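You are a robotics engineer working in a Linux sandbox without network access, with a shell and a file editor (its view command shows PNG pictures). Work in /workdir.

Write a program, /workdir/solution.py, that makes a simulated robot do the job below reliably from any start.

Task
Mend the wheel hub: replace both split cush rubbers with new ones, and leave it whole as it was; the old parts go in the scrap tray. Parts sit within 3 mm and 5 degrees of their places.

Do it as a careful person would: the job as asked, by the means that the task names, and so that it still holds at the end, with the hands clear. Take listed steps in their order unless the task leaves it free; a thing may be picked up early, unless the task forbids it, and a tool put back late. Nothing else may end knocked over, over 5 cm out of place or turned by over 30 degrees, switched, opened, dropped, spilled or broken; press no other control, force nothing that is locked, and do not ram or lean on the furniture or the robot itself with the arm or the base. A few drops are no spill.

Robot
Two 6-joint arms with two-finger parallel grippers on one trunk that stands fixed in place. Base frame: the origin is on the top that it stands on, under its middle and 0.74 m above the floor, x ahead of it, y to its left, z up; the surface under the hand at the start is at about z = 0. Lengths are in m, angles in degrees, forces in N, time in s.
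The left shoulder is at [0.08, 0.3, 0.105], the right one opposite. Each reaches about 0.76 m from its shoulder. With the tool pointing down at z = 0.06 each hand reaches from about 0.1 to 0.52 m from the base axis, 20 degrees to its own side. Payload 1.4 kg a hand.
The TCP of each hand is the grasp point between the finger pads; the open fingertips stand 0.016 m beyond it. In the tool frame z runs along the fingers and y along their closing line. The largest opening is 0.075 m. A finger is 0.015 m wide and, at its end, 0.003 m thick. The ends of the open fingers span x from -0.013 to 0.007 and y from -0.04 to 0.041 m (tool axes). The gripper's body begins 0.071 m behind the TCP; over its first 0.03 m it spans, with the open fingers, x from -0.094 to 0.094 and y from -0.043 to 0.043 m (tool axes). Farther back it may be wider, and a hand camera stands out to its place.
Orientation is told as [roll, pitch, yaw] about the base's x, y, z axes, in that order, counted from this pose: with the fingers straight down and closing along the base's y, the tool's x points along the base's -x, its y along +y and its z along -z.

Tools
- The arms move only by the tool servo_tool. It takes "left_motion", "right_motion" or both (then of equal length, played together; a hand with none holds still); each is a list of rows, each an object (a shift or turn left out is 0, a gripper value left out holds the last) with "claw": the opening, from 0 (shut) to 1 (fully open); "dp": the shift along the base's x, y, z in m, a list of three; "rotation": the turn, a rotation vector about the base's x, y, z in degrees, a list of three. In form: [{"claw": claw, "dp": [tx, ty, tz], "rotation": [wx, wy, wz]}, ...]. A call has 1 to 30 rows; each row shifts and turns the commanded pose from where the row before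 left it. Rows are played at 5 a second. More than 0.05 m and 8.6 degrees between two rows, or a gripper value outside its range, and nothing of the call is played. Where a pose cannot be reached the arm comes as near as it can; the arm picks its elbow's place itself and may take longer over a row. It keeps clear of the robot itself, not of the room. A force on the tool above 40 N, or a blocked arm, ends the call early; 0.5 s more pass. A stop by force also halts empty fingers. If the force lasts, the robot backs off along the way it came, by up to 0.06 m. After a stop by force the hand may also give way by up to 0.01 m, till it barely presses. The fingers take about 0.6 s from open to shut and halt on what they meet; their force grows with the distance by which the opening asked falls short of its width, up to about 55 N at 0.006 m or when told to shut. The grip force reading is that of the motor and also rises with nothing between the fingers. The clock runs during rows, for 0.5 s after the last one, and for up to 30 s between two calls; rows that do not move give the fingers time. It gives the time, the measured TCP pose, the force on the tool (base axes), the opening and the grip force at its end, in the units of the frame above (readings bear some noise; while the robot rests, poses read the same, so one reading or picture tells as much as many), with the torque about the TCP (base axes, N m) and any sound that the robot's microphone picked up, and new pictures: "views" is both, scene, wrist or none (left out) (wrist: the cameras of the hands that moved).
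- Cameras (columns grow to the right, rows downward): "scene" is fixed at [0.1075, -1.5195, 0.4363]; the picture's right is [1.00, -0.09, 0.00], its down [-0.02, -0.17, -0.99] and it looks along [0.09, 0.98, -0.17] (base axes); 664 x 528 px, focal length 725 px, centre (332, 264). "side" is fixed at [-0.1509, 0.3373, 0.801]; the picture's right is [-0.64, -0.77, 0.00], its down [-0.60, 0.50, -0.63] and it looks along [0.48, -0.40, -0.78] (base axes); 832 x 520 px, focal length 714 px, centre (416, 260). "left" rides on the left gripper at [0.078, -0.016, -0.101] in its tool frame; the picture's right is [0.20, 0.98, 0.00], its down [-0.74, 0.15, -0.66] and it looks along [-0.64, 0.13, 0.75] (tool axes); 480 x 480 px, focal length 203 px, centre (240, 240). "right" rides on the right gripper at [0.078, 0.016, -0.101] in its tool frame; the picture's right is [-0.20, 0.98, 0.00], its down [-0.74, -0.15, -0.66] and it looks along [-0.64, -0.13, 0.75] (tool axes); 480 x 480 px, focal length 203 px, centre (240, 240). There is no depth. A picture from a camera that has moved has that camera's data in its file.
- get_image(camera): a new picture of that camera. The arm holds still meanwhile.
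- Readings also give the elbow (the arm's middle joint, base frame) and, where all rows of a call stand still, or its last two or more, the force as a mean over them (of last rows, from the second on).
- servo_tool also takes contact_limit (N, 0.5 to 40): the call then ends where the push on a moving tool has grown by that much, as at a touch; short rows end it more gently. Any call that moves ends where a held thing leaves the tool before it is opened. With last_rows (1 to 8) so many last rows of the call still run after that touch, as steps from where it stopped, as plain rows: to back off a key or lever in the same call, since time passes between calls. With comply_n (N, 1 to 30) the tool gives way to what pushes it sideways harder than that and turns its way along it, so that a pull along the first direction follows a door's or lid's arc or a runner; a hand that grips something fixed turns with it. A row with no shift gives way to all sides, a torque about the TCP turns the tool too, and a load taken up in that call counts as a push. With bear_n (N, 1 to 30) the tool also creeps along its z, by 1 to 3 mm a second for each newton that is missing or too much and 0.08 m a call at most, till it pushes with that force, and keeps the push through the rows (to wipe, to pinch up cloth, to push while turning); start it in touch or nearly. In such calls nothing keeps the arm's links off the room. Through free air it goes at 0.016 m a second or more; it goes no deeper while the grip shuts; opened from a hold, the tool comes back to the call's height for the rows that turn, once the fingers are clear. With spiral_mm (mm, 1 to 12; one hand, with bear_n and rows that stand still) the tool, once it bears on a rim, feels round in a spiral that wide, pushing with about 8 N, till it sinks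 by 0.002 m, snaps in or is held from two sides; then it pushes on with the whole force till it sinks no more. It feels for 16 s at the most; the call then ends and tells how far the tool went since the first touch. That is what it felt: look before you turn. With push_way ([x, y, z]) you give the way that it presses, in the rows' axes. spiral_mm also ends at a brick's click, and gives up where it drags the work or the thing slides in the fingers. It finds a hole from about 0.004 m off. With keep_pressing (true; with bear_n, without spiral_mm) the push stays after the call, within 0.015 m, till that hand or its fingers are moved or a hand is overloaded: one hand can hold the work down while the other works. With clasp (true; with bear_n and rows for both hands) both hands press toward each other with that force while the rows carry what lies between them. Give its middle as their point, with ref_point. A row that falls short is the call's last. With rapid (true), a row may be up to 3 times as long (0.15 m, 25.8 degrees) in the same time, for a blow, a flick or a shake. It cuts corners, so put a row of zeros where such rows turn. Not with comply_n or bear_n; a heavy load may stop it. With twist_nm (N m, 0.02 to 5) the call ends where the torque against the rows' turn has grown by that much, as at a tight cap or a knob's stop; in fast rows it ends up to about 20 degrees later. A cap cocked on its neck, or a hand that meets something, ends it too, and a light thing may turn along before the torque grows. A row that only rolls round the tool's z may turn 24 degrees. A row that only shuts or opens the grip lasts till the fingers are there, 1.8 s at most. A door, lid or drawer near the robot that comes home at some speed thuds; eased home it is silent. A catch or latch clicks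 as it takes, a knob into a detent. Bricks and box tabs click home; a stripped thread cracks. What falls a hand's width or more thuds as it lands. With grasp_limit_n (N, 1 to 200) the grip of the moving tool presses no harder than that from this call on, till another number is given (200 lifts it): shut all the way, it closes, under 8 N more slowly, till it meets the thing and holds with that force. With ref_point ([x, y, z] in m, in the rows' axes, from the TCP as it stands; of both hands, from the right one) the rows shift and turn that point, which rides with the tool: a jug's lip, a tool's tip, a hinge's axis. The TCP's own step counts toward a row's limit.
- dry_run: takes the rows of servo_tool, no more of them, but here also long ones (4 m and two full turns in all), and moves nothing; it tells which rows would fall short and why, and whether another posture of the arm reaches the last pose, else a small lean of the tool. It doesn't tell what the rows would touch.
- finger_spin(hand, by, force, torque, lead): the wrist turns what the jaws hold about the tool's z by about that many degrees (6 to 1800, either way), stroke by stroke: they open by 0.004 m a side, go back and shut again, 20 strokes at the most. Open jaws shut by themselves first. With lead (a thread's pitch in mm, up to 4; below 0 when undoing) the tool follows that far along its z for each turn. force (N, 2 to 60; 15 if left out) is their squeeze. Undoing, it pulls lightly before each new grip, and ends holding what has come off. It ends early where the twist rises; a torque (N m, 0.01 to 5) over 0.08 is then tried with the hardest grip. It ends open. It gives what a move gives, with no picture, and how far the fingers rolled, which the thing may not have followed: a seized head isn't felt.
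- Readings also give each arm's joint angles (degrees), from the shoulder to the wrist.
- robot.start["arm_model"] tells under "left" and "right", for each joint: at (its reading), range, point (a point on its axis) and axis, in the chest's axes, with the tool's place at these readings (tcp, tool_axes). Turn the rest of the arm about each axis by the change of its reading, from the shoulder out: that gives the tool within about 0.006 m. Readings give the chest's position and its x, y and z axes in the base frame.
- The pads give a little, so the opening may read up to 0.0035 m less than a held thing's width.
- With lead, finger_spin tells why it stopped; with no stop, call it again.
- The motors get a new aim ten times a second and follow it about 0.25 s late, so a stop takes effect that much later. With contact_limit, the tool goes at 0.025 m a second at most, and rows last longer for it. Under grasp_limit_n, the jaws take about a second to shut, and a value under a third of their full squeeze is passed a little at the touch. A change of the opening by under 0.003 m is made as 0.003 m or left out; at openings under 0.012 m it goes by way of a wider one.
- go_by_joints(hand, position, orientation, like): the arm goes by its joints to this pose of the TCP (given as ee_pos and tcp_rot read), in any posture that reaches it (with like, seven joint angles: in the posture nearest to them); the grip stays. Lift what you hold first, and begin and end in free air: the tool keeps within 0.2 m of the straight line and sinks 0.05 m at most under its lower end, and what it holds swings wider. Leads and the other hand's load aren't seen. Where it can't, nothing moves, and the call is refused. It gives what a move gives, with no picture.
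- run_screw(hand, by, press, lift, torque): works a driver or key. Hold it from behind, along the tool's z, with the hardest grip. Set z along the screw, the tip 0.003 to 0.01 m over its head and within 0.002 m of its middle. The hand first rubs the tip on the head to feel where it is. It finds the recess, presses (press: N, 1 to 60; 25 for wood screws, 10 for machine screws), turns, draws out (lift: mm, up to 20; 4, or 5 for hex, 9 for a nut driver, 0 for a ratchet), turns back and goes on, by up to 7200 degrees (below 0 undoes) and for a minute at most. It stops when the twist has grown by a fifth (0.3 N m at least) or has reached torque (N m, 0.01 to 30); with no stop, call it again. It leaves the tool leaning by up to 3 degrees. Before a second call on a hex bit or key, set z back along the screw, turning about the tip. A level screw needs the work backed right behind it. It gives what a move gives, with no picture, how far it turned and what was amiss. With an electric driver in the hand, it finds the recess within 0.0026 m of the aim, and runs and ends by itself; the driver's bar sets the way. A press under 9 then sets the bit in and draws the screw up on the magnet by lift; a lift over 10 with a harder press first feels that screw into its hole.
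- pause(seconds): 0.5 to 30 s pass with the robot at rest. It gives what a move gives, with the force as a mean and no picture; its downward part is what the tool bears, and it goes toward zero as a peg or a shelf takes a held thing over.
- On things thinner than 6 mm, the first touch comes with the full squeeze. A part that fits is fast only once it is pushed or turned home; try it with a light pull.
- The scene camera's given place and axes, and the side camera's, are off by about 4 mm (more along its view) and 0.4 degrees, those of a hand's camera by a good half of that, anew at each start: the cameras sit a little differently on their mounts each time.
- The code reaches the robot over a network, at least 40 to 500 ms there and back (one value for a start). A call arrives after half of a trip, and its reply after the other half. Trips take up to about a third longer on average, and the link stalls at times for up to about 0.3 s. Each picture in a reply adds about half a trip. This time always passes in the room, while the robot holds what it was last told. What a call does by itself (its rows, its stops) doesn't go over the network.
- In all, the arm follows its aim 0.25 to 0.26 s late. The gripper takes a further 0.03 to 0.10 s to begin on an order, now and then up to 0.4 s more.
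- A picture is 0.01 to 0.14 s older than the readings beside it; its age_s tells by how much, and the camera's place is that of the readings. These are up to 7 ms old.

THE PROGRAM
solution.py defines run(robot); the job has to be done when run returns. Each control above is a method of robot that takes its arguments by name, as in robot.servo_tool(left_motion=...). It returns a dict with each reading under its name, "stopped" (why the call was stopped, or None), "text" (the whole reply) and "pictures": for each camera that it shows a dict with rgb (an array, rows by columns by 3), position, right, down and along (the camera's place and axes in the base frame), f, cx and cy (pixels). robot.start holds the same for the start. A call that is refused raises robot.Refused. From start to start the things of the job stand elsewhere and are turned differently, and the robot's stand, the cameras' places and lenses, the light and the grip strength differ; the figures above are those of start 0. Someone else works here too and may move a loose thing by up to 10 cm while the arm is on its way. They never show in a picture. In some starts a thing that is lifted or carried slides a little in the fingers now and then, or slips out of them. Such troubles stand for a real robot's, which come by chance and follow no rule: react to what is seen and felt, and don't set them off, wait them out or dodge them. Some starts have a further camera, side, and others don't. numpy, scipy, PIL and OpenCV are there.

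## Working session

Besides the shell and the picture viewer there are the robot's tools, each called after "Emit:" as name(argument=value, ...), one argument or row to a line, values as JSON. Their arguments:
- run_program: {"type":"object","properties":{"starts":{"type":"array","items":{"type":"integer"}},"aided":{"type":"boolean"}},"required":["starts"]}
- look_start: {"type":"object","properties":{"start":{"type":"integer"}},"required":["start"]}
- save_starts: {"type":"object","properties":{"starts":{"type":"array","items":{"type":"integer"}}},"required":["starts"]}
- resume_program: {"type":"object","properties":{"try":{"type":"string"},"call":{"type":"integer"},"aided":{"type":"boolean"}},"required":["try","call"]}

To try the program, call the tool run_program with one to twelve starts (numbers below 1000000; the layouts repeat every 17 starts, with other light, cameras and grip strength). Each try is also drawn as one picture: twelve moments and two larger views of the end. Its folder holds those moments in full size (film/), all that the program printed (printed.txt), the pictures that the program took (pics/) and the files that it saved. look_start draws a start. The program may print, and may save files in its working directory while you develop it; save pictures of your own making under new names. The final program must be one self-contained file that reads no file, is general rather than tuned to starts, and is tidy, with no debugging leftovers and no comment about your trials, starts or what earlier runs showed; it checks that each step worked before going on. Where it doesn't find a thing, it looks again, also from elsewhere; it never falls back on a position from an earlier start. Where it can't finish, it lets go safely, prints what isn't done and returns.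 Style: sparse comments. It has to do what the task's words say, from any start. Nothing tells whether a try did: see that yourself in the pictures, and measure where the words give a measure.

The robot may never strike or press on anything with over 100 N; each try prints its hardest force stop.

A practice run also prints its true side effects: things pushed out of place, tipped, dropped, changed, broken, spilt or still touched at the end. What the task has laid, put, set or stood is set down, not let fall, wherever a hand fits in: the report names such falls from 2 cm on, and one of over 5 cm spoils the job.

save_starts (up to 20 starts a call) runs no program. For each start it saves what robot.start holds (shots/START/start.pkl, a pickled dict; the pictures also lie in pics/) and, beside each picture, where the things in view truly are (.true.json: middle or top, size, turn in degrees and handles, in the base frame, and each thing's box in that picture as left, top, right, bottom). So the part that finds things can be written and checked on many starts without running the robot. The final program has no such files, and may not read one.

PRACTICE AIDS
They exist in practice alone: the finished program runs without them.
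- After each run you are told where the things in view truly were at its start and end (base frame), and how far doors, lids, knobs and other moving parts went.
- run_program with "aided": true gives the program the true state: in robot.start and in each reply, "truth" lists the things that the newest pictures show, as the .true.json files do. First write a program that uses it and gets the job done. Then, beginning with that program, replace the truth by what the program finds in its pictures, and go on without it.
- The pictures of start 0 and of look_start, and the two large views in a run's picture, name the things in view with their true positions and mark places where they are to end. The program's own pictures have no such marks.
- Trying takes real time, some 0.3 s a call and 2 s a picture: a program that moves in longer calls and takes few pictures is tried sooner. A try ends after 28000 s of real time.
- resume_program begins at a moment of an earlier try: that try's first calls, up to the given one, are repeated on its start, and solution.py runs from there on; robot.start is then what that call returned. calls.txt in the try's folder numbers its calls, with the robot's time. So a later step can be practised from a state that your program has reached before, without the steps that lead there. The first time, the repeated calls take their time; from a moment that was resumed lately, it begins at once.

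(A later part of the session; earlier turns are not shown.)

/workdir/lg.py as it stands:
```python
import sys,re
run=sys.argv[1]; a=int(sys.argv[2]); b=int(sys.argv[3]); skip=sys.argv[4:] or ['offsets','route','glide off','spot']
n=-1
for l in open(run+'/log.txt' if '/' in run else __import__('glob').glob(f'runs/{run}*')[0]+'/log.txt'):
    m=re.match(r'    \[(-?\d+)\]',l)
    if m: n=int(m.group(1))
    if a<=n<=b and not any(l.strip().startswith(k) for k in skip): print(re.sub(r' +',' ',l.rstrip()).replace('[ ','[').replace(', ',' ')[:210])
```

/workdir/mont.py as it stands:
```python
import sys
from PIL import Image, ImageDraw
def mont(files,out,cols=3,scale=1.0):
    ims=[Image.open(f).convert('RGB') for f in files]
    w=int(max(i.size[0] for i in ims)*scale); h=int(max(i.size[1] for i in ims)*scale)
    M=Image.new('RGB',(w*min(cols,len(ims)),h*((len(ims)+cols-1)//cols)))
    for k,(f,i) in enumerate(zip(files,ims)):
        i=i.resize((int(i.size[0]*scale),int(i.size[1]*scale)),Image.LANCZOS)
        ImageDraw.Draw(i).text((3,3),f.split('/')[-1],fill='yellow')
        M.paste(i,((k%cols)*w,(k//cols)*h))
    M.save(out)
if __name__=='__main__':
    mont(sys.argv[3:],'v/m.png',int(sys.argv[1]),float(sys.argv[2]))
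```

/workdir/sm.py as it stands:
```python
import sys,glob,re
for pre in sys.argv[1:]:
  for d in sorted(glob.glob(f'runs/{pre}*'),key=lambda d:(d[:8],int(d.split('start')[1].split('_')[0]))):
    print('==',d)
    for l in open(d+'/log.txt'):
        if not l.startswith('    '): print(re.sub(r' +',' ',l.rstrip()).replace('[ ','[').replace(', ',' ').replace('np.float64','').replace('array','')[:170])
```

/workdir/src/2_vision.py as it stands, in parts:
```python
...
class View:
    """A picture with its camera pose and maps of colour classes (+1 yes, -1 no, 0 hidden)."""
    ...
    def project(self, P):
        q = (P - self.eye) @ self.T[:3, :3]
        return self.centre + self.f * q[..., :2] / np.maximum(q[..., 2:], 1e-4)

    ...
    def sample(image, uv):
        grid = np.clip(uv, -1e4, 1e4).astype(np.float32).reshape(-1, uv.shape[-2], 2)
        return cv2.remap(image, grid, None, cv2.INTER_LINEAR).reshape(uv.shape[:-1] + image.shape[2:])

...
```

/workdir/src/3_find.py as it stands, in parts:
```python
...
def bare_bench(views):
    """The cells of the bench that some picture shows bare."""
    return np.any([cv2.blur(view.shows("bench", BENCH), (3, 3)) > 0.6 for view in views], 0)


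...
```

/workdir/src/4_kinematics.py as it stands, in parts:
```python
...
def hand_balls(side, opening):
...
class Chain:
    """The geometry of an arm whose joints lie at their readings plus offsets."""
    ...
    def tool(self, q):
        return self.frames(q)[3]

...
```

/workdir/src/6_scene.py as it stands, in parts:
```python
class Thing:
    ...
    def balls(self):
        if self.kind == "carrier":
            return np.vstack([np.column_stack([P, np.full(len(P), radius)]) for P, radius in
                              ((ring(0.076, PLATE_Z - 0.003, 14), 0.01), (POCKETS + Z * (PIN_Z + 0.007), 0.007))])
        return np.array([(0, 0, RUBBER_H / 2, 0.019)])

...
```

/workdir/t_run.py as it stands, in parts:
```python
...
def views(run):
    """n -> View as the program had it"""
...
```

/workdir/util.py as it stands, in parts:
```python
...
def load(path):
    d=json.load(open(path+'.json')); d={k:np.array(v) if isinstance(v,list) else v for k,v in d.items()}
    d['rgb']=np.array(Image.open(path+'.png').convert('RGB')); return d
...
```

Emit:
run_program(
  starts=[42,43,44,45,46,47,48,49],
  aided=true,
)

```text
start 42: the program ran to its end; ended at 227 s after 95 calls; force stops 0; side effects: none; picture: runs/022_start42/film.png
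truly, at the start (base frame, m): cush rubber middle [0.007, 0.42, 0.014], turned -30.0 degrees; cush rubber middle [0.33, 0.322, 0.014], turned 177.0 degrees; cush rubber middle [0.274, 0.156, 0.062], turned -90.0 degrees; sprocket carrier middle [0.26, 0.2, 0.082], turned -90.0 degrees; axle spacer middle [0.26, 0.2, 0.112], turned -90.0 degrees; scrap tray top [0.21, 0.519, 0.004], turned -22.0 degrees; ribbed board middle [0.365, -0.28, 0.007], turned -90.0 degrees; cork friction plate middle [0.365, -0.36, 0.016], turned -38.0 degrees; wheel hub leaflet middle [0.541, 0.231, 0.133], turned -91.0 degrees; cork friction plate middle [0.365, -0.2, 0.016], turned -12.0 degrees; wheel hub middle [0.26, 0.2, 0.033], turned -90.0 degrees; ribbed board middle [0.205, -0.28, 0.007], turned -90.0 degrees; cork friction plate middle [0.205, -0.36, 0.016], turned -90.0 degrees; cork friction plate middle [0.205, -0.2, 0.016], turned -64.0 degrees; parts board middle [0.38, -0.55, 0.011], turned -90.0 degrees; clutch leaflet middle [0.555, -0.55, 0.133], turned -90.0 degrees
truly, at the end (base frame, m): cush rubber middle [0.306, 0.2, 0.062], turned -90.0 degrees; cush rubber middle [0.007, 0.42, 0.014], turned -30.0 degrees; cush rubber middle [0.223, 0.227, 0.062], turned -90.0 degrees; cush rubber middle [0.33, 0.322, 0.014], turned 177.0 degrees; cush rubber middle [0.274, 0.156, 0.062], turned -90.0 degrees; sprocket carrier middle [0.172, 0.012, 0.026], turned -128.0 degrees; axle spacer middle [0.172, 0.012, 0.056], turned -128.0 degrees; split cush rubber middle [0.236, 0.507, 0.018], turned -91.0 degrees; split cush rubber middle [0.153, 0.324, 0.015], turned -144.0 degrees; scrap tray top [0.21, 0.519, 0.004], turned -22.0 degrees; cork friction plate middle [0.205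, -0.36, 0.016], turned -90.0 degrees; scrap tray middle [0.21, 0.519, 0.015], turned -22.0 degrees; ribbed board middle [0.205, -0.28, 0.007], turned -90.0 degrees; cork friction plate middle [0.365, -0.36, 0.016], turned -38.0 degrees; wheel hub middle [0.26, 0.2, 0.033], turned -90.0 degrees; ribbed board middle [0.365, -0.28, 0.007], turned -90.0 degrees
! inject 53 split ['follow', 'travel', 'hover', 'dump'] 18
! 53 the fingers do not hold the split rubber
! 62 the split rubber is not where it was thought to be
! 67 the fingers did not get round the split rubber
! 72 the fingers did not get round the split rubber
! 77 the fingers did not get round the split rubber
! 82 the fingers did not get round the split rubber
! 87 the fingers did not get round the split rubber
! 92 the fingers did not get round the split rubber
Not finished (the fingers did not get round the split rubber): 1 split rubber(s) not in the scrap tray; 2 pocket(s) without a good rubber; the carrier is not back on the hub

start 43: the program ran to its end; ended at 358 s after 143 calls; force stops 0; side effects: none; picture: runs/022_start43/film.png
truly, at the start (base frame, m): cush rubber middle [0.001, 0.108, 0.014], turned 12.0 degrees; cush rubber middle [0.223, 0.027, 0.062], turned -90.0 degrees; cush rubber middle [0.135, 0.04, 0.014], turned -89.0 degrees; cush rubber middle [0.274, -0.044, 0.062], turned -90.0 degrees; sprocket carrier middle [0.26, 0.0, 0.082], turned -90.0 degrees; axle spacer middle [0.26, 0.0, 0.112], turned -90.0 degrees; split cush rubber middle [0.223, -0.027, 0.062], turned -90.0 degrees; scrap tray top [0.31, 0.22, 0.004], turned -90.0 degrees; cork friction plate middle [0.365, -0.4, 0.016], turned -12.0 degrees; scrap tray middle [0.31, 0.22, 0.015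], turned -90.0 degrees; ribbed board middle [0.365, -0.48, 0.007], turned -90.0 degrees; cork friction plate middle [0.205, -0.4, 0.016], turned -64.0 degrees; cork friction plate middle [0.365, -0.56, 0.016], turned -38.0 degrees; ribbed board middle [0.205, -0.48, 0.007], turned -90.0 degrees; wheel hub leaflet middle [0.525, 0.023, 0.133], turned -94.0 degrees; wheel hub middle [0.26, 0.0, 0.033], turned -90.0 degrees
truly, at the end (base frame, m): cush rubber middle [0.306, 0.0, 0.062], turned -90.0 degrees; cush rubber middle [0.275, 0.043, 0.062], turned -176.0 degrees; cush rubber middle [0.223, 0.027, 0.062], turned -90.0 degrees; cush rubber middle [0.223, -0.027, 0.062], turned 153.0 degrees; cush rubber middle [0.274, -0.044, 0.062], turned -90.0 degrees; sprocket carrier middle [0.26, 0.0, 0.082], turned -90.0 degrees; axle spacer middle [0.26, 0.0, 0.112], turned -90.0 degrees; split cush rubber middle [0.312, 0.194, 0.018], turned -80.0 degrees; split cush rubber middle [0.311, 0.247, 0.018], turned -60.0 degrees; scrap tray top [0.31, 0.22, 0.004], turned -90.0 degrees; cork friction plate middle [0.205, -0.4, 0.016], turned -64.0 degrees; ribbed board middle [0.205, -0.48, 0.007], turned -90.0 degrees; cork friction plate middle [0.365, -0.4, 0.016], turned -12.0 degrees; cork friction plate middle [0.205, -0.56, 0.016], turned -90.0 degrees; scrap tray middle [0.31, 0.22, 0.015], turned -90.0 degrees; ribbed board middle [0.365, -0.48, 0.007], turned -90.0 degrees
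! inject 86 good ['follow', 'travel', 'hover', 'insert'] 20
! 86 the fingers do not hold the good rubber

start 44: the program ran to its end; ended at 303 s after 120 calls; force stops 0; side effects: none; picture: runs/022_start44/film.png
truly, at the start (base frame, m): cush rubber middle [0.279, 0.274, 0.014], turned 99.0 degrees; cush rubber middle [0.143, 0.152, 0.014], turned -23.0 degrees; cush rubber middle [0.324, 0.106, 0.062], turned -90.0 degrees; sprocket carrier middle [0.31, 0.15, 0.082], turned -90.0 degrees; axle spacer middle [0.31, 0.15, 0.112], turned -90.0 degrees; split cush rubber middle [0.273, 0.123, 0.062], turned -90.0 degrees; scrap tray top [0.204, 0.481, 0.004], turned -55.0 degrees; cork friction plate middle [0.415, -0.25, 0.016], turned -12.0 degrees; ribbed board middle [0.415, -0.33, 0.007], turned -90.0 degrees; cork friction plate middle [0.415, -0.41, 0.016], turned -38.0 degrees; wheel hub leaflet middle [0.56, 0.226, 0.133], turned -83.0 degrees; cork friction plate middle [0.255, -0.25, 0.016], turned -64.0 degrees; ribbed board middle [0.255, -0.33, 0.007], turned -90.0 degrees; wheel hub middle [0.31, 0.15, 0.033], turned -90.0 degrees; cork friction plate middle [0.255, -0.41, 0.016], turned -90.0 degrees; scrap tray middle [0.204, 0.481, 0.015], turned -55.0 degrees
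truly, at the end (base frame, m): cush rubber middle [0.272, 0.122, 0.062], turned -30.0 degrees; cush rubber middle [0.324, 0.194, 0.062], turned 87.0 degrees; cush rubber middle [0.324, 0.106, 0.062], turned -90.0 degrees; sprocket carrier middle [0.31, 0.15, 0.082], turned -90.0 degrees; axle spacer middle [0.31, 0.15, 0.112], turned -90.0 degrees; split cush rubber middle [0.219, 0.458, 0.018], turned -90.0 degrees; cork friction plate middle [0.255, -0.41, 0.016], turned -90.0 degrees; scrap tray middle [0.204, 0.481, 0.015], turned -55.0 degrees; ribbed board middle [0.255, -0.33, 0.007], turned -90.0 degrees; cork friction plate middle [0.255, -0.25, 0.016], turned -64.0 degrees; cork friction plate middle [0.415, -0.41, 0.016], turned -38.0 degrees; ribbed board middle [0.415, -0.33, 0.007], turned -90.0 degrees; cork friction plate middle [0.415, -0.25, 0.016], turned -12.0 degrees; wheel hub middle [0.31, 0.15, 0.033], turned -90.0 degrees; parts board middle [0.43, -0.6, 0.011], turned -90.0 degrees; wheel hub leaflet middle [0.56, 0.226, 0.133], turned -83.0 degrees
! 32 the tray is not where it was thought to be
! inject 75 good ['glide', 'pick', 'step', 'work'] 1
! 75 the fingers do not hold the good rubber

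start 45: the program ran to its end; ended at 269 s after 118 calls; force stops 0; side effects: none; picture: runs/022_start45/film.png
truly, at the start (base frame, m): cush rubber middle [0.356, -0.05, 0.062], turned -90.0 degrees; cush rubber middle [0.351, 0.111, 0.014], turned -105.0 degrees; cush rubber middle [0.137, 0.039, 0.014], turned 30.0 degrees; cush rubber middle [0.324, -0.094, 0.062], turned -90.0 degrees; sprocket carrier middle [0.31, -0.05, 0.082], turned -90.0 degrees; axle spacer middle [0.31, -0.05, 0.112], turned -90.0 degrees; split cush rubber middle [0.273, -0.077, 0.062], turned -90.0 degrees; scrap tray top [0.245, 0.25, 0.004], turned 115.0 degrees; cork friction plate middle [0.415, -0.45, 0.016], turned -12.0 degrees; scrap tray middle [0.245, 0.25, 0.015], turned 115.0 degrees; cork friction plate middle [0.255, -0.45, 0.016], turned -64.0 degrees; wheel hub leaflet middle [0.55, -0.113, 0.133], turned -80.0 degrees; ribbed board middle [0.415, -0.53, 0.007], turned -90.0 degrees; wheel hub middle [0.31, -0.05, 0.033], turned -90.0 degrees; ribbed board middle [0.255, -0.53, 0.007], turned -90.0 degrees; cork friction plate middle [0.415, -0.61, 0.016], turned -38.0 degrees
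truly, at the end (base frame, m): cush rubber middle [0.356, -0.05, 0.062], turned -90.0 degrees; cush rubber middle [0.324, -0.006, 0.062], turned -135.0 degrees; cush rubber middle [0.273, -0.023, 0.062], turned -90.0 degrees; cush rubber middle [0.273, -0.077, 0.062], turned 51.0 degrees; cush rubber middle [0.324, -0.094, 0.062], turned -90.0 degrees; sprocket carrier middle [0.31, -0.05, 0.082], turned -90.0 degrees; axle spacer middle [0.311, -0.05, 0.112], turned -90.0 degrees; split cush rubber middle [0.258, 0.224, 0.018], turned -82.0 degrees; split cush rubber middle [0.228, 0.288, 0.018], turned -90.0 degrees; scrap tray top [0.245, 0.25, 0.004], turned 115.0 degrees; cork friction plate middle [0.255, -0.45, 0.016], turned -64.0 degrees; scrap tray middle [0.245, 0.25, 0.015], turned 115.0 degrees; ribbed board middle [0.255, -0.53, 0.007], turned -90.0 degrees; cork friction plate middle [0.255, -0.61, 0.016], turned -90.0 degrees; cork friction plate middle [0.415, -0.45, 0.016], turned -12.0 degrees; ribbed board middle [0.415, -0.53, 0.007], turned -90.0 degrees

start 46: the program ran to its end; ended at 1133 s after 430 calls; force stops 0; side effects: wheel hub was pushed out of place; picture: runs/022_start46/film.png
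truly, at the start (base frame, m): cush rubber middle [0.095, 0.123, 0.014], turned 89.0 degrees; cush rubber middle [0.196, 0.077, 0.014], turned -127.0 degrees; cush rubber middle [0.324, -0.094, 0.062], turned -90.0 degrees; sprocket carrier middle [0.31, -0.05, 0.082], turned -90.0 degrees; axle spacer middle [0.31, -0.05, 0.112], turned -90.0 degrees; split cush rubber middle [0.273, -0.077, 0.062], turned -90.0 degrees; scrap tray top [0.311, 0.22, 0.004], turned -176.0 degrees; scrap tray middle [0.311, 0.22, 0.015], turned -176.0 degrees; cork friction plate middle [0.415, -0.45, 0.016], turned -12.0 degrees; cork friction plate middle [0.255, -0.45, 0.016], turned -64.0 degrees; ribbed board middle [0.415, -0.53, 0.007], turned -90.0 degrees; wheel hub leaflet middle [0.547, 0.077, 0.133], turned -93.0 degrees; wheel hub middle [0.31, -0.05, 0.033], turned -90.0 degrees; ribbed board middle [0.255, -0.53, 0.007], turned -90.0 degrees; cork friction plate middle [0.415, -0.61, 0.016], turned -38.0 degrees
truly, at the end (base frame, m): cush rubber middle [0.398, -0.048, 0.062], turned -5.0 degrees; cush rubber middle [0.352, -0.075, 0.062], turned -115.0 degrees; cush rubber middle [0.364, -0.128, 0.062], turned -20.0 degrees; cush rubber middle [0.418, -0.132, 0.062], turned -60.0 degrees; cush rubber middle [0.439, -0.084, 0.062], turned -4.0 degrees; sprocket carrier middle [0.394, -0.093, 0.082], turned -77.0 degrees; axle spacer middle [0.394, -0.093, 0.112], turned -77.0 degrees; split cush rubber middle [0.284, 0.217, 0.018], turned -72.0 degrees; split cush rubber middle [0.338, 0.223, 0.018], turned -50.0 degrees; scrap tray top [0.311, 0.22, 0.004], turned -176.0 degrees; cork friction plate middle [0.255, -0.45, 0.016], turned -64.0 degrees; scrap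 tray middle [0.311, 0.22, 0.015], turned -176.0 degrees; ribbed board middle [0.255, -0.53, 0.007], turned -90.0 degrees; cork friction plate middle [0.415, -0.45, 0.016], turned -12.0 degrees; cork friction plate middle [0.255, -0.61, 0.016], turned -90.0 degrees; ribbed board middle [0.415, -0.53, 0.007], turned -90.0 degrees
! inject 47 split ['follow', 'travel', 'hover', 'dump'] 1
! 47 the fingers do not hold the split rubber
! 50 a pocket does not show what it should hold
! inject 94 good ['glide', 'pick', 'step', 'work'] 2
! 94 the fingers do not hold the good rubber
! 106 the good rubber is not where it was thought to be
! 134 the rubber does not go into its pocket
! 155 the rubber does not go into its pocket
! 159 the hub is not in sight
! 185 the rubber does not go into its pocket
! 205 the rubber does not go into its pocket
! 225 the rubber does not go into its pocket
! 229 the hub is not in sight
! 258 the rubber does not go into its pocket
! 278 the rubber does not go into its pocket
! 298 the rubber does not go into its pocket
! 305 the hub is not in sight
! 321 the rubber does not go into its pocket
! 328 the rubber does not go into its pocket
! 349 the rubber does not go into its pocket
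! 393 the pins do not go home in the rubbers

start 47: the program ran to its end; ended at 369 s after 138 calls; force stops 0; side effects: none; picture: runs/022_start47/film.png
truly, at the start (base frame, m): cush rubber middle [0.235, 0.083, 0.014], turned -109.0 degrees; cush rubber middle [0.183, -0.127, 0.014], turned 44.0 degrees; sprocket carrier middle [0.31, -0.05, 0.082], turned -90.0 degrees; axle spacer middle [0.31, -0.05, 0.112], turned -90.0 degrees; split cush rubber middle [0.273, -0.077, 0.062], turned -90.0 degrees; scrap tray top [0.36, 0.17, 0.004], turned -90.0 degrees; scrap tray middle [0.36, 0.17, 0.015], turned -90.0 degrees; cork friction plate middle [0.415, -0.45, 0.016], turned -12.0 degrees; wheel hub leaflet middle [0.541, -0.115, 0.133], turned -94.0 degrees; cork friction plate middle [0.255, -0.45, 0.016], turned -64.0 degrees; ribbed board middle [0.415, -0.53, 0.007], turned -90.0 degrees; wheel hub middle [0.31, -0.05, 0.033], turned -90.0 degrees; ribbed board middle [0.255, -0.53, 0.007], turned -90.0 degrees; cork friction plate middle [0.415, -0.61, 0.016], turned -38.0 degrees; cork friction plate middle [0.255, -0.61, 0.016], turned -90.0 degrees
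truly, at the end (base frame, m): cush rubber middle [0.356, -0.05, 0.062], turned -90.0 degrees; cush rubber middle [0.324, -0.006, 0.062], turned -118.0 degrees; cush rubber middle [0.273, -0.023, 0.062], turned -90.0 degrees; cush rubber middle [0.272, -0.077, 0.062], turned -75.0 degrees; cush rubber middle [0.324, -0.094, 0.062], turned -90.0 degrees; sprocket carrier middle [0.31, -0.05, 0.082], turned -90.0 degrees; axle spacer middle [0.31, -0.05, 0.112], turned -90.0 degrees; split cush rubber middle [0.361, 0.198, 0.018], turned -91.0 degrees; split cush rubber middle [0.357, 0.142, 0.018], turned -101.0 degrees; scrap tray top [0.36, 0.17, 0.004], turned -90.0 degrees; cork friction plate middle [0.255, -0.45, 0.016], turned -64.0 degrees; ribbed board middle [0.255, -0.53, 0.007], turned -90.0 degrees; cork friction plate middle [0.415, -0.45, 0.016], turned -12.0 degrees; cork friction plate middle [0.255, -0.61, 0.016], turned -90.0 degrees; ribbed board middle [0.415, -0.53, 0.007], turned -90.0 degrees; scrap tray middle [0.36, 0.17, 0.015], turned -90.0 degrees
! inject 64 good ['follow', 'travel', 'hover', 'insert'] 1
! 64 the fingers do not hold the good rubber

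start 48: the program ran to its end; ended at 239 s after 88 calls; force stops 0; side effects: none; picture: runs/022_start48/film.png
truly, at the start (base frame, m): cush rubber middle [0.285, -0.173, 0.014], turned 21.0 degrees; cush rubber middle [-0.027, 0.246, 0.014], turned -148.0 degrees; cush rubber middle [0.224, -0.094, 0.062], turned -90.0 degrees; sprocket carrier middle [0.21, -0.05, 0.082], turned -90.0 degrees; axle spacer middle [0.21, -0.05, 0.112], turned -90.0 degrees; split cush rubber middle [0.173, -0.077, 0.062], turned -90.0 degrees; scrap tray top [0.257, 0.143, 0.004], turned 66.0 degrees; cork friction plate middle [0.315, -0.45, 0.016], turned -12.0 degrees; scrap tray middle [0.257, 0.143, 0.015], turned 66.0 degrees; ribbed board middle [0.315, -0.53, 0.007], turned -90.0 degrees; wheel hub leaflet middle [0.472, 0.021, 0.133], turned -93.0 degrees; cork friction plate middle [0.155, -0.45, 0.016], turned -64.0 degrees; wheel hub middle [0.21, -0.05, 0.033], turned -90.0 degrees; cork friction plate middle [0.315, -0.61, 0.016], turned -38.0 degrees; ribbed board middle [0.155, -0.53, 0.007], turned -90.0 degrees; cork friction plate middle [0.155, -0.61, 0.016], turned -90.0 degrees
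truly, at the end (base frame, m): cush rubber middle [0.256, -0.05, 0.062], turned -90.0 degrees; cush rubber middle [0.172, -0.078, 0.062], turned 90.0 degrees; cush rubber middle [0.173, -0.023, 0.062], turned -90.0 degrees; cush rubber middle [-0.027, 0.246, 0.014], turned -148.0 degrees; cush rubber middle [0.224, -0.094, 0.062], turned -90.0 degrees; sprocket carrier middle [-0.081, -0.153, 0.026], turned 12.0 degrees; axle spacer middle [-0.081, -0.153, 0.056], turned 12.0 degrees; split cush rubber middle [0.269, 0.169, 0.018], turned -70.0 degrees; split cush rubber middle [0.245, 0.119, 0.018], turned -90.0 degrees; scrap tray top [0.257, 0.143, 0.004], turned 66.0 degrees; cork friction plate middle [0.155, -0.45, 0.016], turned -64.0 degrees; cork friction plate middle [0.315, -0.45, 0.016], turned -12.0 degrees; ribbed board middle [0.155, -0.53, 0.007], turned -90.0 degrees; ribbed board middle [0.315, -0.53, 0.007], turned -90.0 degrees; cork friction plate middle [0.155, -0.61, 0.016], turned -90.0 degrees; cork friction plate middle [0.315, -0.61, 0.016], turned -38.0 degrees
! 79 the arm did not get where it was sent
! 80 the arm did not get where it was sent
! 81 the arm did not get where it was sent
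! 82 the arm did not get where it was sent
! 83 the arm did not get where it was sent
! 84 the arm did not get where it was sent
! 85 the arm did not get where it was sent
Not finished (the arm did not get where it was sent): 1 pocket(s) without a good rubber; the carrier is not back on the hub

start 49: the program ran to its end; ended at 307 s after 123 calls; force stops 0; side effects: none; picture: runs/022_start49/film.png
truly, at the start (base frame, m): cush rubber middle [0.185, 0.094, 0.014], turned -15.0 degrees; cush rubber middle [0.273, 0.077, 0.062], turned -90.0 degrees; cush rubber middle [0.199, 0.229, 0.014], turned 107.0 degrees; cush rubber middle [0.324, 0.006, 0.062], turned -90.0 degrees; sprocket carrier middle [0.31, 0.05, 0.082], turned -90.0 degrees; axle spacer middle [0.31, 0.05, 0.112], turned -90.0 degrees; split cush rubber middle [0.273, 0.023, 0.062], turned -90.0 degrees; scrap tray top [0.36, 0.27, 0.004], turned -90.0 degrees; scrap tray middle [0.36, 0.27, 0.015], turned -90.0 degrees; cork friction plate middle [0.415, -0.35, 0.016], turned -12.0 degrees; ribbed board middle [0.415, -0.43, 0.007], turned -90.0 degrees; wheel hub leaflet middle [0.535, 0.163, 0.133], turned -91.0 degrees; cork friction plate middle [0.255, -0.35, 0.016], turned -64.0 degrees; ribbed board middle [0.255, -0.43, 0.007], turned -90.0 degrees; cork friction plate middle [0.415, -0.51, 0.016], turned -38.0 degrees; wheel hub middle [0.31, 0.05, 0.033], turned -90.0 degrees
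truly, at the end (base frame, m): cush rubber middle [0.325, 0.094, 0.062], turned 44.0 degrees; cush rubber middle [0.273, 0.077, 0.062], turned -90.0 degrees; cush rubber middle [0.272, 0.023, 0.062], turned 125.0 degrees; cush rubber middle [0.324, 0.006, 0.062], turned -90.0 degrees; sprocket carrier middle [0.31, 0.05, 0.082], turned -90.0 degrees; axle spacer middle [0.31, 0.05, 0.112], turned -90.0 degrees; split cush rubber middle [0.36, 0.241, 0.018], turned -59.0 degrees; split cush rubber middle [0.36, 0.299, 0.018], turned -49.0 degrees; scrap tray top [0.36, 0.27, 0.004], turned -90.0 degrees; cork friction plate middle [0.255, -0.35, 0.016], turned -64.0 degrees; ribbed board middle [0.255, -0.43, 0.007], turned -90.0 degrees; cork friction plate middle [0.255, -0.51, 0.016], turned -90.0 degrees; cork friction plate middle [0.415, -0.35, 0.016], turned -12.0 degrees; ribbed board middle [0.415, -0.43, 0.007], turned -90.0 degrees; scrap tray middle [0.36, 0.27, 0.015], turned -90.0 degrees; cork friction plate middle [0.415, -0.51, 0.016], turned -38.0 degrees
! inject 44 split ['glide', 'pull', 'step', 'work'] 5
! 44 the fingers do not hold the split rubber
```

```bash
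cd /workdir; python3 lg.py 022_start48 76 83 offsets spot hub TRUTH | cut -c1-250; python3 sm.py 022_start48 | head -8; echo; python3 lg.py 022_start42 53 68 offsets spot hub route 'glide off' | cut -c1-220
```

```text
 [76] t 213.9 right [0.1566 -0.0569 0.0871] [1.6 -5.9 68.1] F [-0.2 0.0 0.4] w 0.0417 0.1
 [77] t 215.4 right [0.1585 -0.0565 0.1147] [1.6 -6.0 68.5] F [0.7 0.8 -1.4] w 0.0417 0.0
 glide off [1.2 0.9 -2.4] [0.1 0. 0.4]
 seat [(-0.5 0.93) (-0.5 0.93) (15.7 0.27)]
 seat error -0.5
 grasp good rubber left 0.69 lean 0 [134. -27. 145. 57. 90. 45.]
 route [0.04 0. ] [0. 0.] 0.82
 [78] t 220.8 right [0.2246 -0.4155 0.2121] [-0.1 -24.9 -34.7] F [0.9 -1.3 0.0] w 0.0417 0.0
 route [0.015 0.06 ] [0.08 0.06] 1.05
 [79] t 225.6 left [0.0691 0.1624 0.2125] [-9.3 -19.4 -52.2] F [0.9 1.4 -1.1] w 0.0419 0.1 stopped in row 20 (left hand): the arm was blocked (forearm on something outside); the commanded pose is now the measur
 note 79 stopped in row 20 (left hand): the arm was blocked (forearm on something outside); the commanded pose is now the measured one None
! 79 the arm did not get where it was sent
 grasp good rubber left 0.69 lean 0 [134. -27. 145. 57. 90. 45.]
 route [0. 0.] [0.08 0.06] 0.51
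 [80] t 226.9 left [0.0686 0.1616 0.2127] [-9.3 -19.4 -52.1] F [4.0 1.7 -1.4] w 0.0419 0.1 stopped in row 2 (left hand): the arm was blocked (forearm on something outside); the commanded pose is now the measure
 note 80 stopped in row 2 (left hand): the arm was blocked (forearm on something outside); the commanded pose is now the measured one None
! 80 the arm did not get where it was sent
 grasp good rubber left 0.71 lean 0 [134. -27. 145. 57. 90. 45.]
 route [0. 0.] [0.08 0.06] 0.51
 [81] t 228.2 left [0.0685 0.1615 0.2126] [-9.4 -19.4 -52.0] F [4.4 0.8 -0.1] w 0.0419 0.0 stopped in row 2 (left hand): the arm was blocked (forearm on something outside); the commanded pose is now the measure
 note 81 stopped in row 2 (left hand): the arm was blocked (forearm on something outside); the commanded pose is now the measured one None
! 81 the arm did not get where it was sent
 grasp good rubber left 0.81 lean 0 [136. -25. 144. 57. 90. 37.]
 route [0. 0.] [0. 0.] 0.38
 [82] t 229.5 left [0.0685 0.161 0.2117] [-9.5 -19.2 -51.7] F [5.6 0.6 -0.5] w 0.0419 0.0 stopped in row 2 (left hand): the arm was blocked (forearm on something outside); the commanded pose is now the measured
 note 82 stopped in row 2 (left hand): the arm was blocked (forearm on something outside); the commanded pose is now the measured one None
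! 82 the arm did not get where it was sent
 grasp good rubber left 0.71 lean 0 [134. -27. 145. 57. 90. 45.]
 route [0. 0.] [0.08 0.06] 0.51
 [83] t 230.8 left [0.0684 0.1609 0.2117] [-9.6 -19.2 -51.4] F [5.9 0.3 -0.4] w 0.0419 0.1 stopped in row 2 (left hand): the arm was blocked (forearm on something outside); the commanded pose is now the measure
 note 83 stopped in row 2 (left hand): the arm was blocked (forearm on something outside); the commanded pose is now the measured one None
! 83 the arm did not get where it was sent
 grasp good rubber left 0.84 lean 0 [136. -25. 144. 57. 90. 37.]
 route [0. 0.] [0. 0.] 0.38
== runs/022_start48
 wall 0.622000000000001 [-35. -25.1492 104.9568 75.1924 90. -0. ]
 take carrier right [1.8 0.97] [58. 9. 96. 69. 89. 25.]
 lift [-0.8 -1.1 -8.1]
 park [-86. -148. -56.] rot [0. 0. 102.3] 0.94
 down 6.6 [-0.3 2.1 6.8]
 pockets ['good' 'split' 'good' 'split' 'good'] [None None None None None]
 grasp split rubber left 0.91 lean 0 [68. 24. 85. 68. 91. -31.]

 [53] t 153.5 left [0.1402 0.4842 0.126] [7.2 0.8 -30.2] F [-0.4 -0.8 -0.3] w 0.0 42.6
 SLIDE 53 split cush rubber [-45.2 81.2 79. ] tilt 0 0 w 0.0
 TRUTH split c [0.153 0.324 0.015] -144.0 90
! 53 the fingers do not hold the split rubber
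 [54] t 155.0 left [0.1403 0.4841 0.126] [7.2 0.8 -30.2] F [-0.1 0.3 0.3] w 0.0423 0.1
 [55] t 156.9 left [0.1406 0.4847 0.1751] [7.4 0.7 -30.1] F [-0.1 0.4 -2.5] w 0.0423 0.1
 [56] t 160.6 left [0.2591 0.1852 0.1702] [8.6 -20.8 -102.7] F [-1.5 0.1 -1.3] w 0.075 0.1
 pockets ['good' 'empty' 'good' 'empty' 'good'] ['good' 'empty' 'good' 'empty' 'good']
 [57] t 167.2 left [0.1955 0.5505 0.1397] [2.4 -27.5 57.7] F [2.3 2.3 1.3] w 0.075 0.0
 [58] t 171.8 left [0.2581 0.1441 0.2316] [1.9 -33.5 -40.0] F [0.7 -1.2 0.0] w 0.075 0.1
 [59] t 175.5 left [0.2225 0.4164 0.2114] [0.0 -25.1 33.9] F [0.3 0.6 0.7] w 0.075 0.1
 [60] t 179.2 right [0.2286 -0.1586 0.2202] [0.4 -25.1 39.9] F [-1.0 -1.0 -1.9] w 0.075 0.0
 grasp split rubber left 3.72 lean 0 [-11. -45. 151. 66. 91. 28.]
 [61] t 183.1 right [0.2235 -0.4157 0.2103] [-0.6 -24.8 -34.6] F [-0.1 0.7 0.3] w 0.075 0.0
 [62] t 185.1 left [0.1471 0.3031 0.1324] [-2.8 -8.5 39.3] F [0.9 0.9 1.6] w 0.042 0.1
 rubber [153.9 325.4 17. ] rot [-95.4 47.8 95.3] [0.38 0.29 0.43 0.45 0.36 0.25 1.0 1.0 1.0 0.98]
! 62 the split rubber is not where it was thought to be
 grasp split rubber left 2.89 lean 0 [9. -44. 152. 64. 91. -45.]
 [63] t 190.8 left [0.1568 0.3198 0.1244] [6.4 -5.0 -54.0] F [0.4 0.1 -0.5] w 0.042 0.1
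 rubber [153.2 327.7 17. ] rot [-94.6 48.5 94.6] [0.55 0.27 0.62 0.64 0.59 0.18 1.0 1.0 1.0 1.0]
 [64] t 192.2 left [0.1561 0.3216 0.1043] [6.4 -4.9 -54.5] F [0.7 -0.8 1.1] w 0.042 0.1
 rubber [152.9 328. 17.7] rot [-94.8 48.4 94.8] [0.57 0.25 0.62 0.62 0.62 0.18 1.0 1.0 1.0 1.0]
 [65] t 193.2 left [0.1561 0.3216 0.1043] [6.4 -4.8 -54.5] F [0.3 0.0 1.6] w 0.042 0.0
 [66] t 194.1 left [0.1561 0.3216 0.1043] [6.4 -4.8 -54.5] F [0.7 -0.7 0.9] w 0.042 0.1
 [67] t 194.9 left [0.1561 0.3217 0.1043] [6.4 -4.8 -54.5] F [0.0 -1.3 0.3] w 0.042 0.0
! 67 the fingers did not get round the split rubber
 grasp split rubber left 2.9 lean 0 [8. -44. 152. 64. 91. -47.]
 [68] t 196.4 left [0.1548 0.3219 0.1243] [6.9 -4.4 -55.2] F [0.9 0.4 -0.4] w 0.042 0.2
 rubber [152.7 328. 18. ] rot [-93.9 49.2 93.9] [0.61 0.27 0.62 0.62 0.32 0.21 1.0 1.0 1.0 1.0]
```

```bash
cd /workdir && ls runs/022_start48/film | tr '\n' ' '; python3 - <<'E'
import pickle
R,K=pickle.load(open('/workdir/runs/022_start48/log.pkl','rb'))
for n,r in R[80:81]: print({k:v for k,v in r.items() if k.startswith('left')})
E
python3 mont.py 2 0.5 runs/022_start48/o001_left.jpg runs/022_start48/o000_left.jpg; cp v/m.png v/m1.png
```

```text
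00_0s.png 01_22s.png 02_33s.png 03_49s.png 04_68s.png 05_92s.png 06_108s.png 07_128s.png 08_161s.png 09_194s.png 10_221s.png 11_239s.png {'left_ee_pos': [0.0691, 0.1624, 0.2125], 'left_tcp_rot': [-9.3, -19.4, -52.2], 'left_force': [0.9, 1.4, -1.1], 'left_wrist_torque': [-0.05, -0.01, 0.01], 'left_gripper_width': 0.0419, 'left_grasp_force': 0.1, 'left_joint angles': [78.7, -34.8, 0.0, 107.8, 85.5, 90.1, 24.9], 'left_elbow': [0.0341, 0.428, 0.3219], "left joints allow a turn about the tool's z of": [100.0, -50.0]}
```

View /workdir/runs/022_start48/film.png

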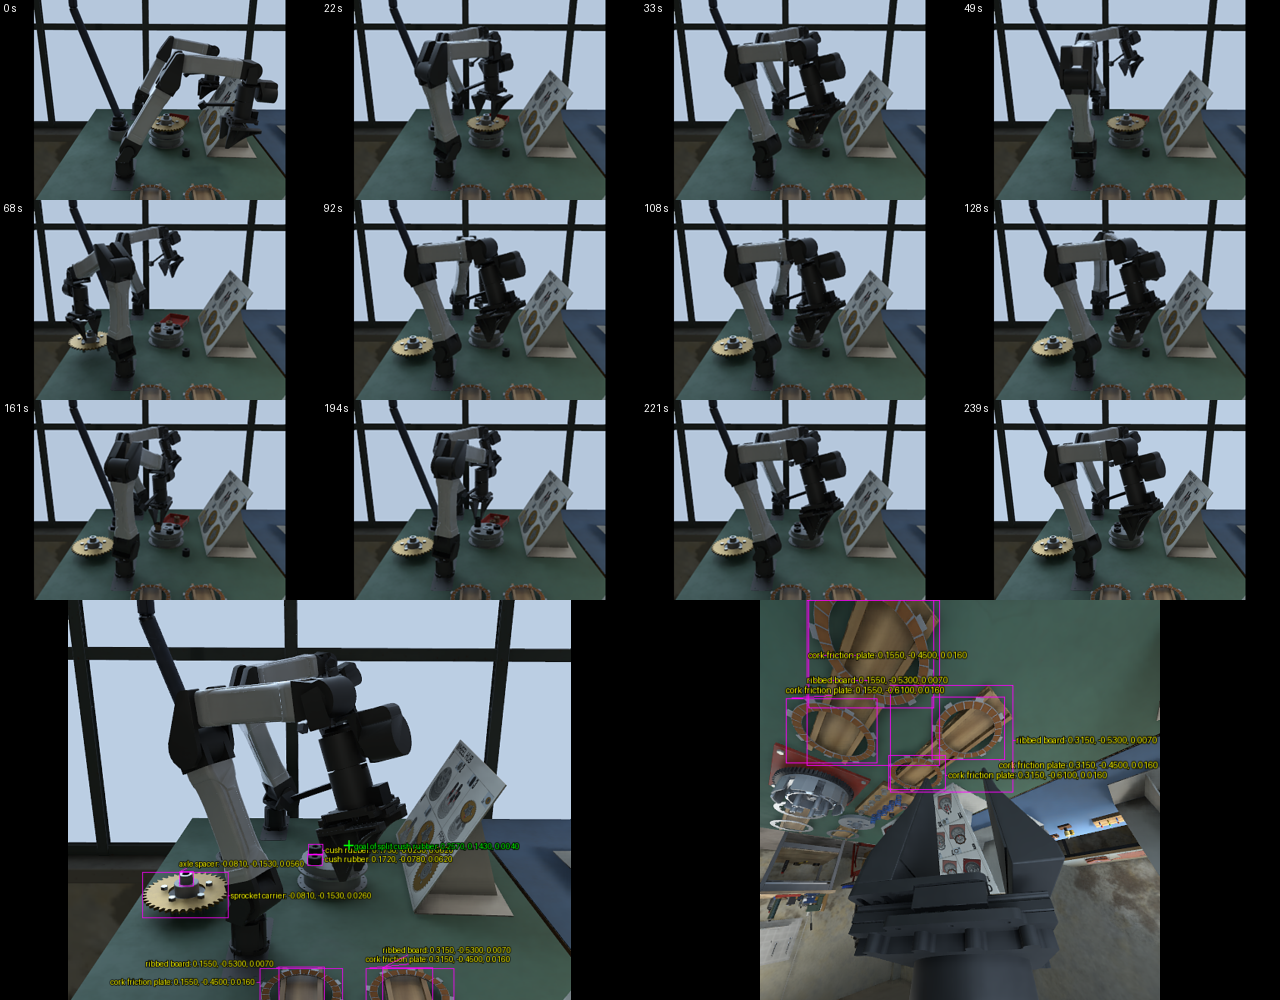

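```bash
cd /workdir && for d in runs/02[0-2]_*; do echo -n "${d#runs/} "; grep -m1 "  wall" $d/log.txt | cut -c1-14 | tr '\n' ' '; grep -m1 -o "wheel h \[[^]]*\]\|sprocke \[[^]]*\]" $d/log.txt | head -1; done | awk '{s=$1; sub(/.*start/,"",s); print s%17, $0}' | sort -n | cut -c1-90; cat > t_bare.py <<'E'
import sys,numpy as np,cv2,glob,json,util,solution as S,t_run
def fixed(run):
    out=[]
    for f in sorted(glob.glob(run+'/pics/000_*.json')):
        if 'true' not in f and ('scene' in f or 'side' in f): out.append(S.View(util.load(f[:-5])))
    return out
def rect(v):
    im=v.sample(v.image,v.project(S.BENCH)); o=v.sample(v.open,v.project(S.BENCH))
    im=(255*(im/255)**.7)*o[...,None]; b=S.bare_bench([v]); im[b]=im[b]*.6+np.array([100,100,0])
    im=np.clip(im,0,255).astype(np.uint8)
    for y in np.arange(-.5,.75,.1): im[:,int(round((y+.5)/.004)),2]=200
    return im[::-1,::-1]
if __name__=='__main__':
    run=sys.argv[1]; V=t_run.views(run); vs=fixed(run)+[V[n] for n in sorted(V)[:5]]
    ims=[rect(v) for v in vs]; ims+=[0*ims[0]]*(-len(ims)%2)
    util.sv(cv2.resize(np.vstack([np.hstack(ims[i:i+2]) for i in range(0,len(ims),2)]),None,fx=1.6,fy=1.6),'v/m.png')
E
ls runs/022_start48/pics | head -12; python3 t_bare.py runs/022_start48
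```

```text
0 020_start17   wall 0.46200 sprocke [0.31, 0.0, 0.082]
0 021_start34   wall 0.46200 sprocke [0.31, 0.0, 0.082]
1 021_start35   wall 0.55400 sprocke [0.26, 0.0, 0.082]
2 021_start36   wall 0.44600 sprocke [0.31, -0.05, 0.082]
3 021_start37   wall 0.45800 sprocke [0.31, 0.0, 0.082]
4 020_start21   wall 0.45000 sprocke [0.31, -0.05, 0.082]
4 021_start38   wall 0.43800 sprocke [0.31, -0.05, 0.082]
5 020_start22   wall 0.43400 sprocke [0.31, -0.05, 0.082]
5 021_start39   wall 0.41000 sprocke [0.31, -0.05, 0.082]
6 020_start23   wall 0.41400 sprocke [0.31, -0.05, 0.082]
6 021_start23   wall 0.41000 sprocke [0.31, -0.05, 0.082]
6 021_start40   wall 0.41000 sprocke [0.31, -0.05, 0.082]
7 020_start24   wall 0.40600 sprocke [0.31, -0.05, 0.082]
7 021_start24   wall 0.40600 sprocke [0.31, -0.05, 0.082]
7 021_start41   wall 0.40600 sprocke [0.31, -0.05, 0.082]
8 020_start25   wall 0.69400 sprocke [0.26, 0.2, 0.082]
8 022_start42   wall 0.69400 sprocke [0.26, 0.2, 0.082]
9 020_start26   wall 0.46600 sprocke [0.26, 0.0, 0.082]
9 022_start43   wall 0.46600 sprocke [0.26, 0.0, 0.082]
10 020_start27   wall 0.65800 sprocke [0.31, 0.15, 0.082]
10 022_start44   wall 0.68200 sprocke [0.31, 0.15, 0.082]
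11 020_start28   wall 0.43800 sprocke [0.31, -0.05, 0.082]
11 022_start45   wall 0.43800 sprocke [0.31, -0.05, 0.082]
12 022_start46   wall 0.42200 sprocke [0.31, -0.05, 0.082]
13 022_start47   wall 0.50600 sprocke [0.31, -0.05, 0.082]
14 020_start31   wall 0.61400 sprocke [0.21, -0.05, 0.082]
14 022_start48   wall 0.62200 sprocke [0.21, -0.05, 0.082]
15 021_start32   wall 0.55400 sprocke [0.31, 0.05, 0.082]
15 022_start49   wall 0.55000 sprocke [0.31, 0.05, 0.082]
16 021_start33   wall 0.41000 sprocke [0.31, -0.05, 0.082]
000_left.json
000_left.png
000_right.json
000_right.png
000_scene.json
000_scene.png
000_side.json
000_side.png
001_left.json
001_left.png
002_right.json
002_right.png
```

View /workdir/v/m.png

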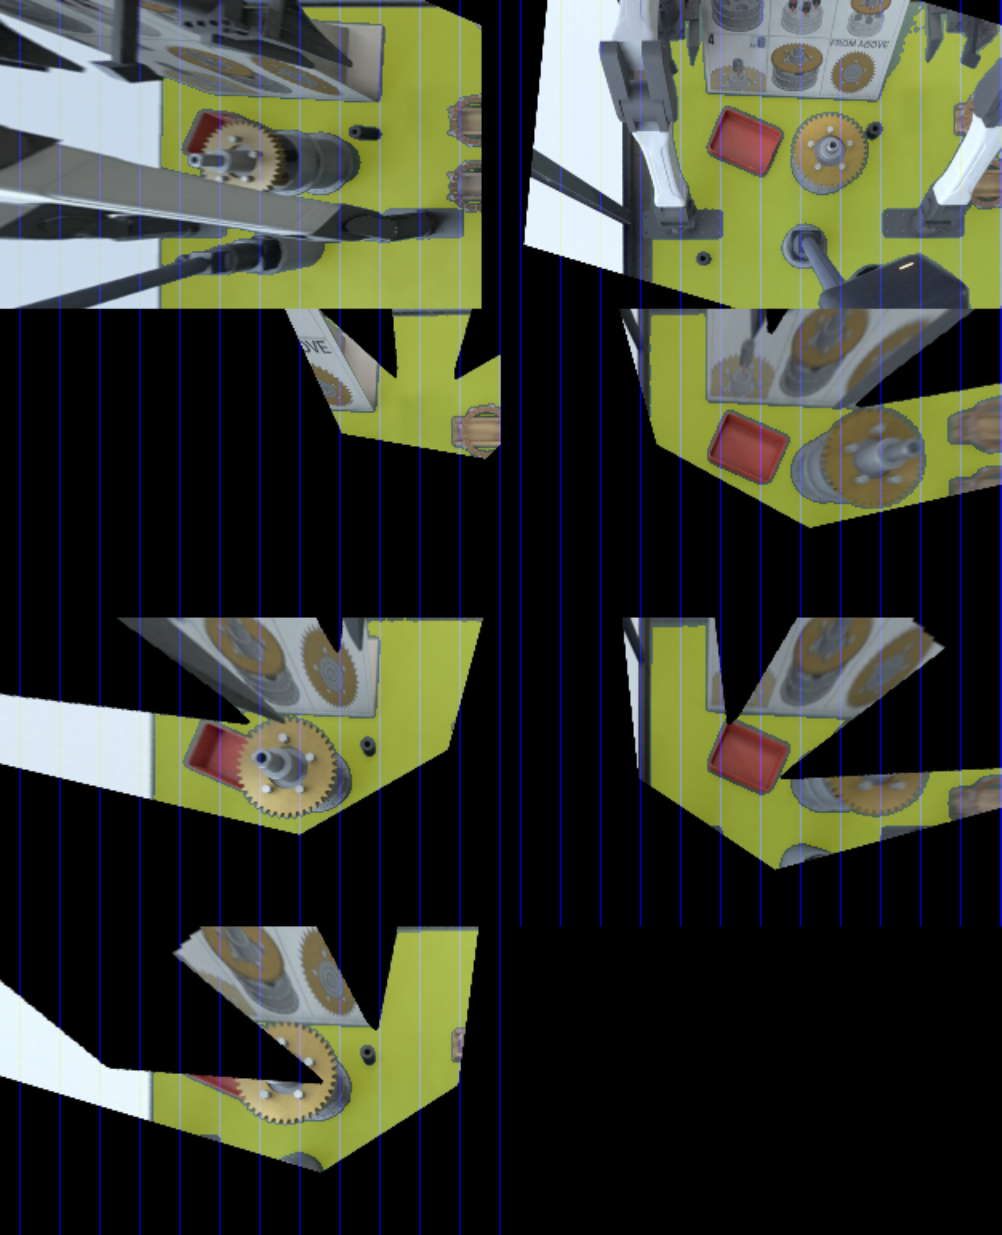

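```bash
cd /workdir && python3 - <<'E'
import pickle,numpy as np,re,solution as S
R,K=pickle.load(open('runs/022_start48/log.pkl','rb'))
print([l for l in open('runs/022_start48/log.txt') if 'offsets left' in l][-1][:120])
for i in (80,84,86):
    r=R[i][1]; q=np.radians(np.array(r['left_joint angles'])[[0,1,3,4,5,6]])
    ch=S.Chain(1); P,rad=ch.balls(q,S.hand_balls(1,.042)); k=(P[:,1]+rad).argmax(); print(q/S.DEG,k,P[k],P[k,1]+rad[k],r['left_elbow'],ch.tool(q)[:3,3],r['left_ee_pos'])
E
python3 mont.py 2 0.8 runs/022_start48/pics/000_side.png runs/022_start48/pics/000_left.png runs/022_start48/pics/000_scene.png runs/022_start42/pics/000_scene.png
```

```text
      offsets left [ 0.2  0.2  0.1  3.9 -0.4 -0.6] [-0.2 -0.5  0.1] [ 0.2 -0.1] was [211.9 -51.8  62.5] rot [-0.1  0.1 -
[ 78.7 -34.8 107.8  85.5  90.1  24.9] 4 [0.0344 0.4281 0.3218] 0.4701353306690038 [0.0341, 0.428, 0.3219] [0.069  0.1621 0.2126] [0.0691, 0.1624, 0.2125]
[ 78.9 -34.7 108.   85.3  90.1  25.8] 4 [0.0349 0.4279 0.322 ] 0.469852419227529 [0.0352, 0.4281, 0.322] [0.0681 0.161  0.2117] [0.0684, 0.1609, 0.2117]
[ 78.9 -34.7 108.3  85.1  90.1  26. ] 4 [0.0349 0.4279 0.322 ] 0.469852419227529 [0.0352, 0.4281, 0.322] [0.068  0.1607 0.2105] [0.0682, 0.1607, 0.2107]
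```

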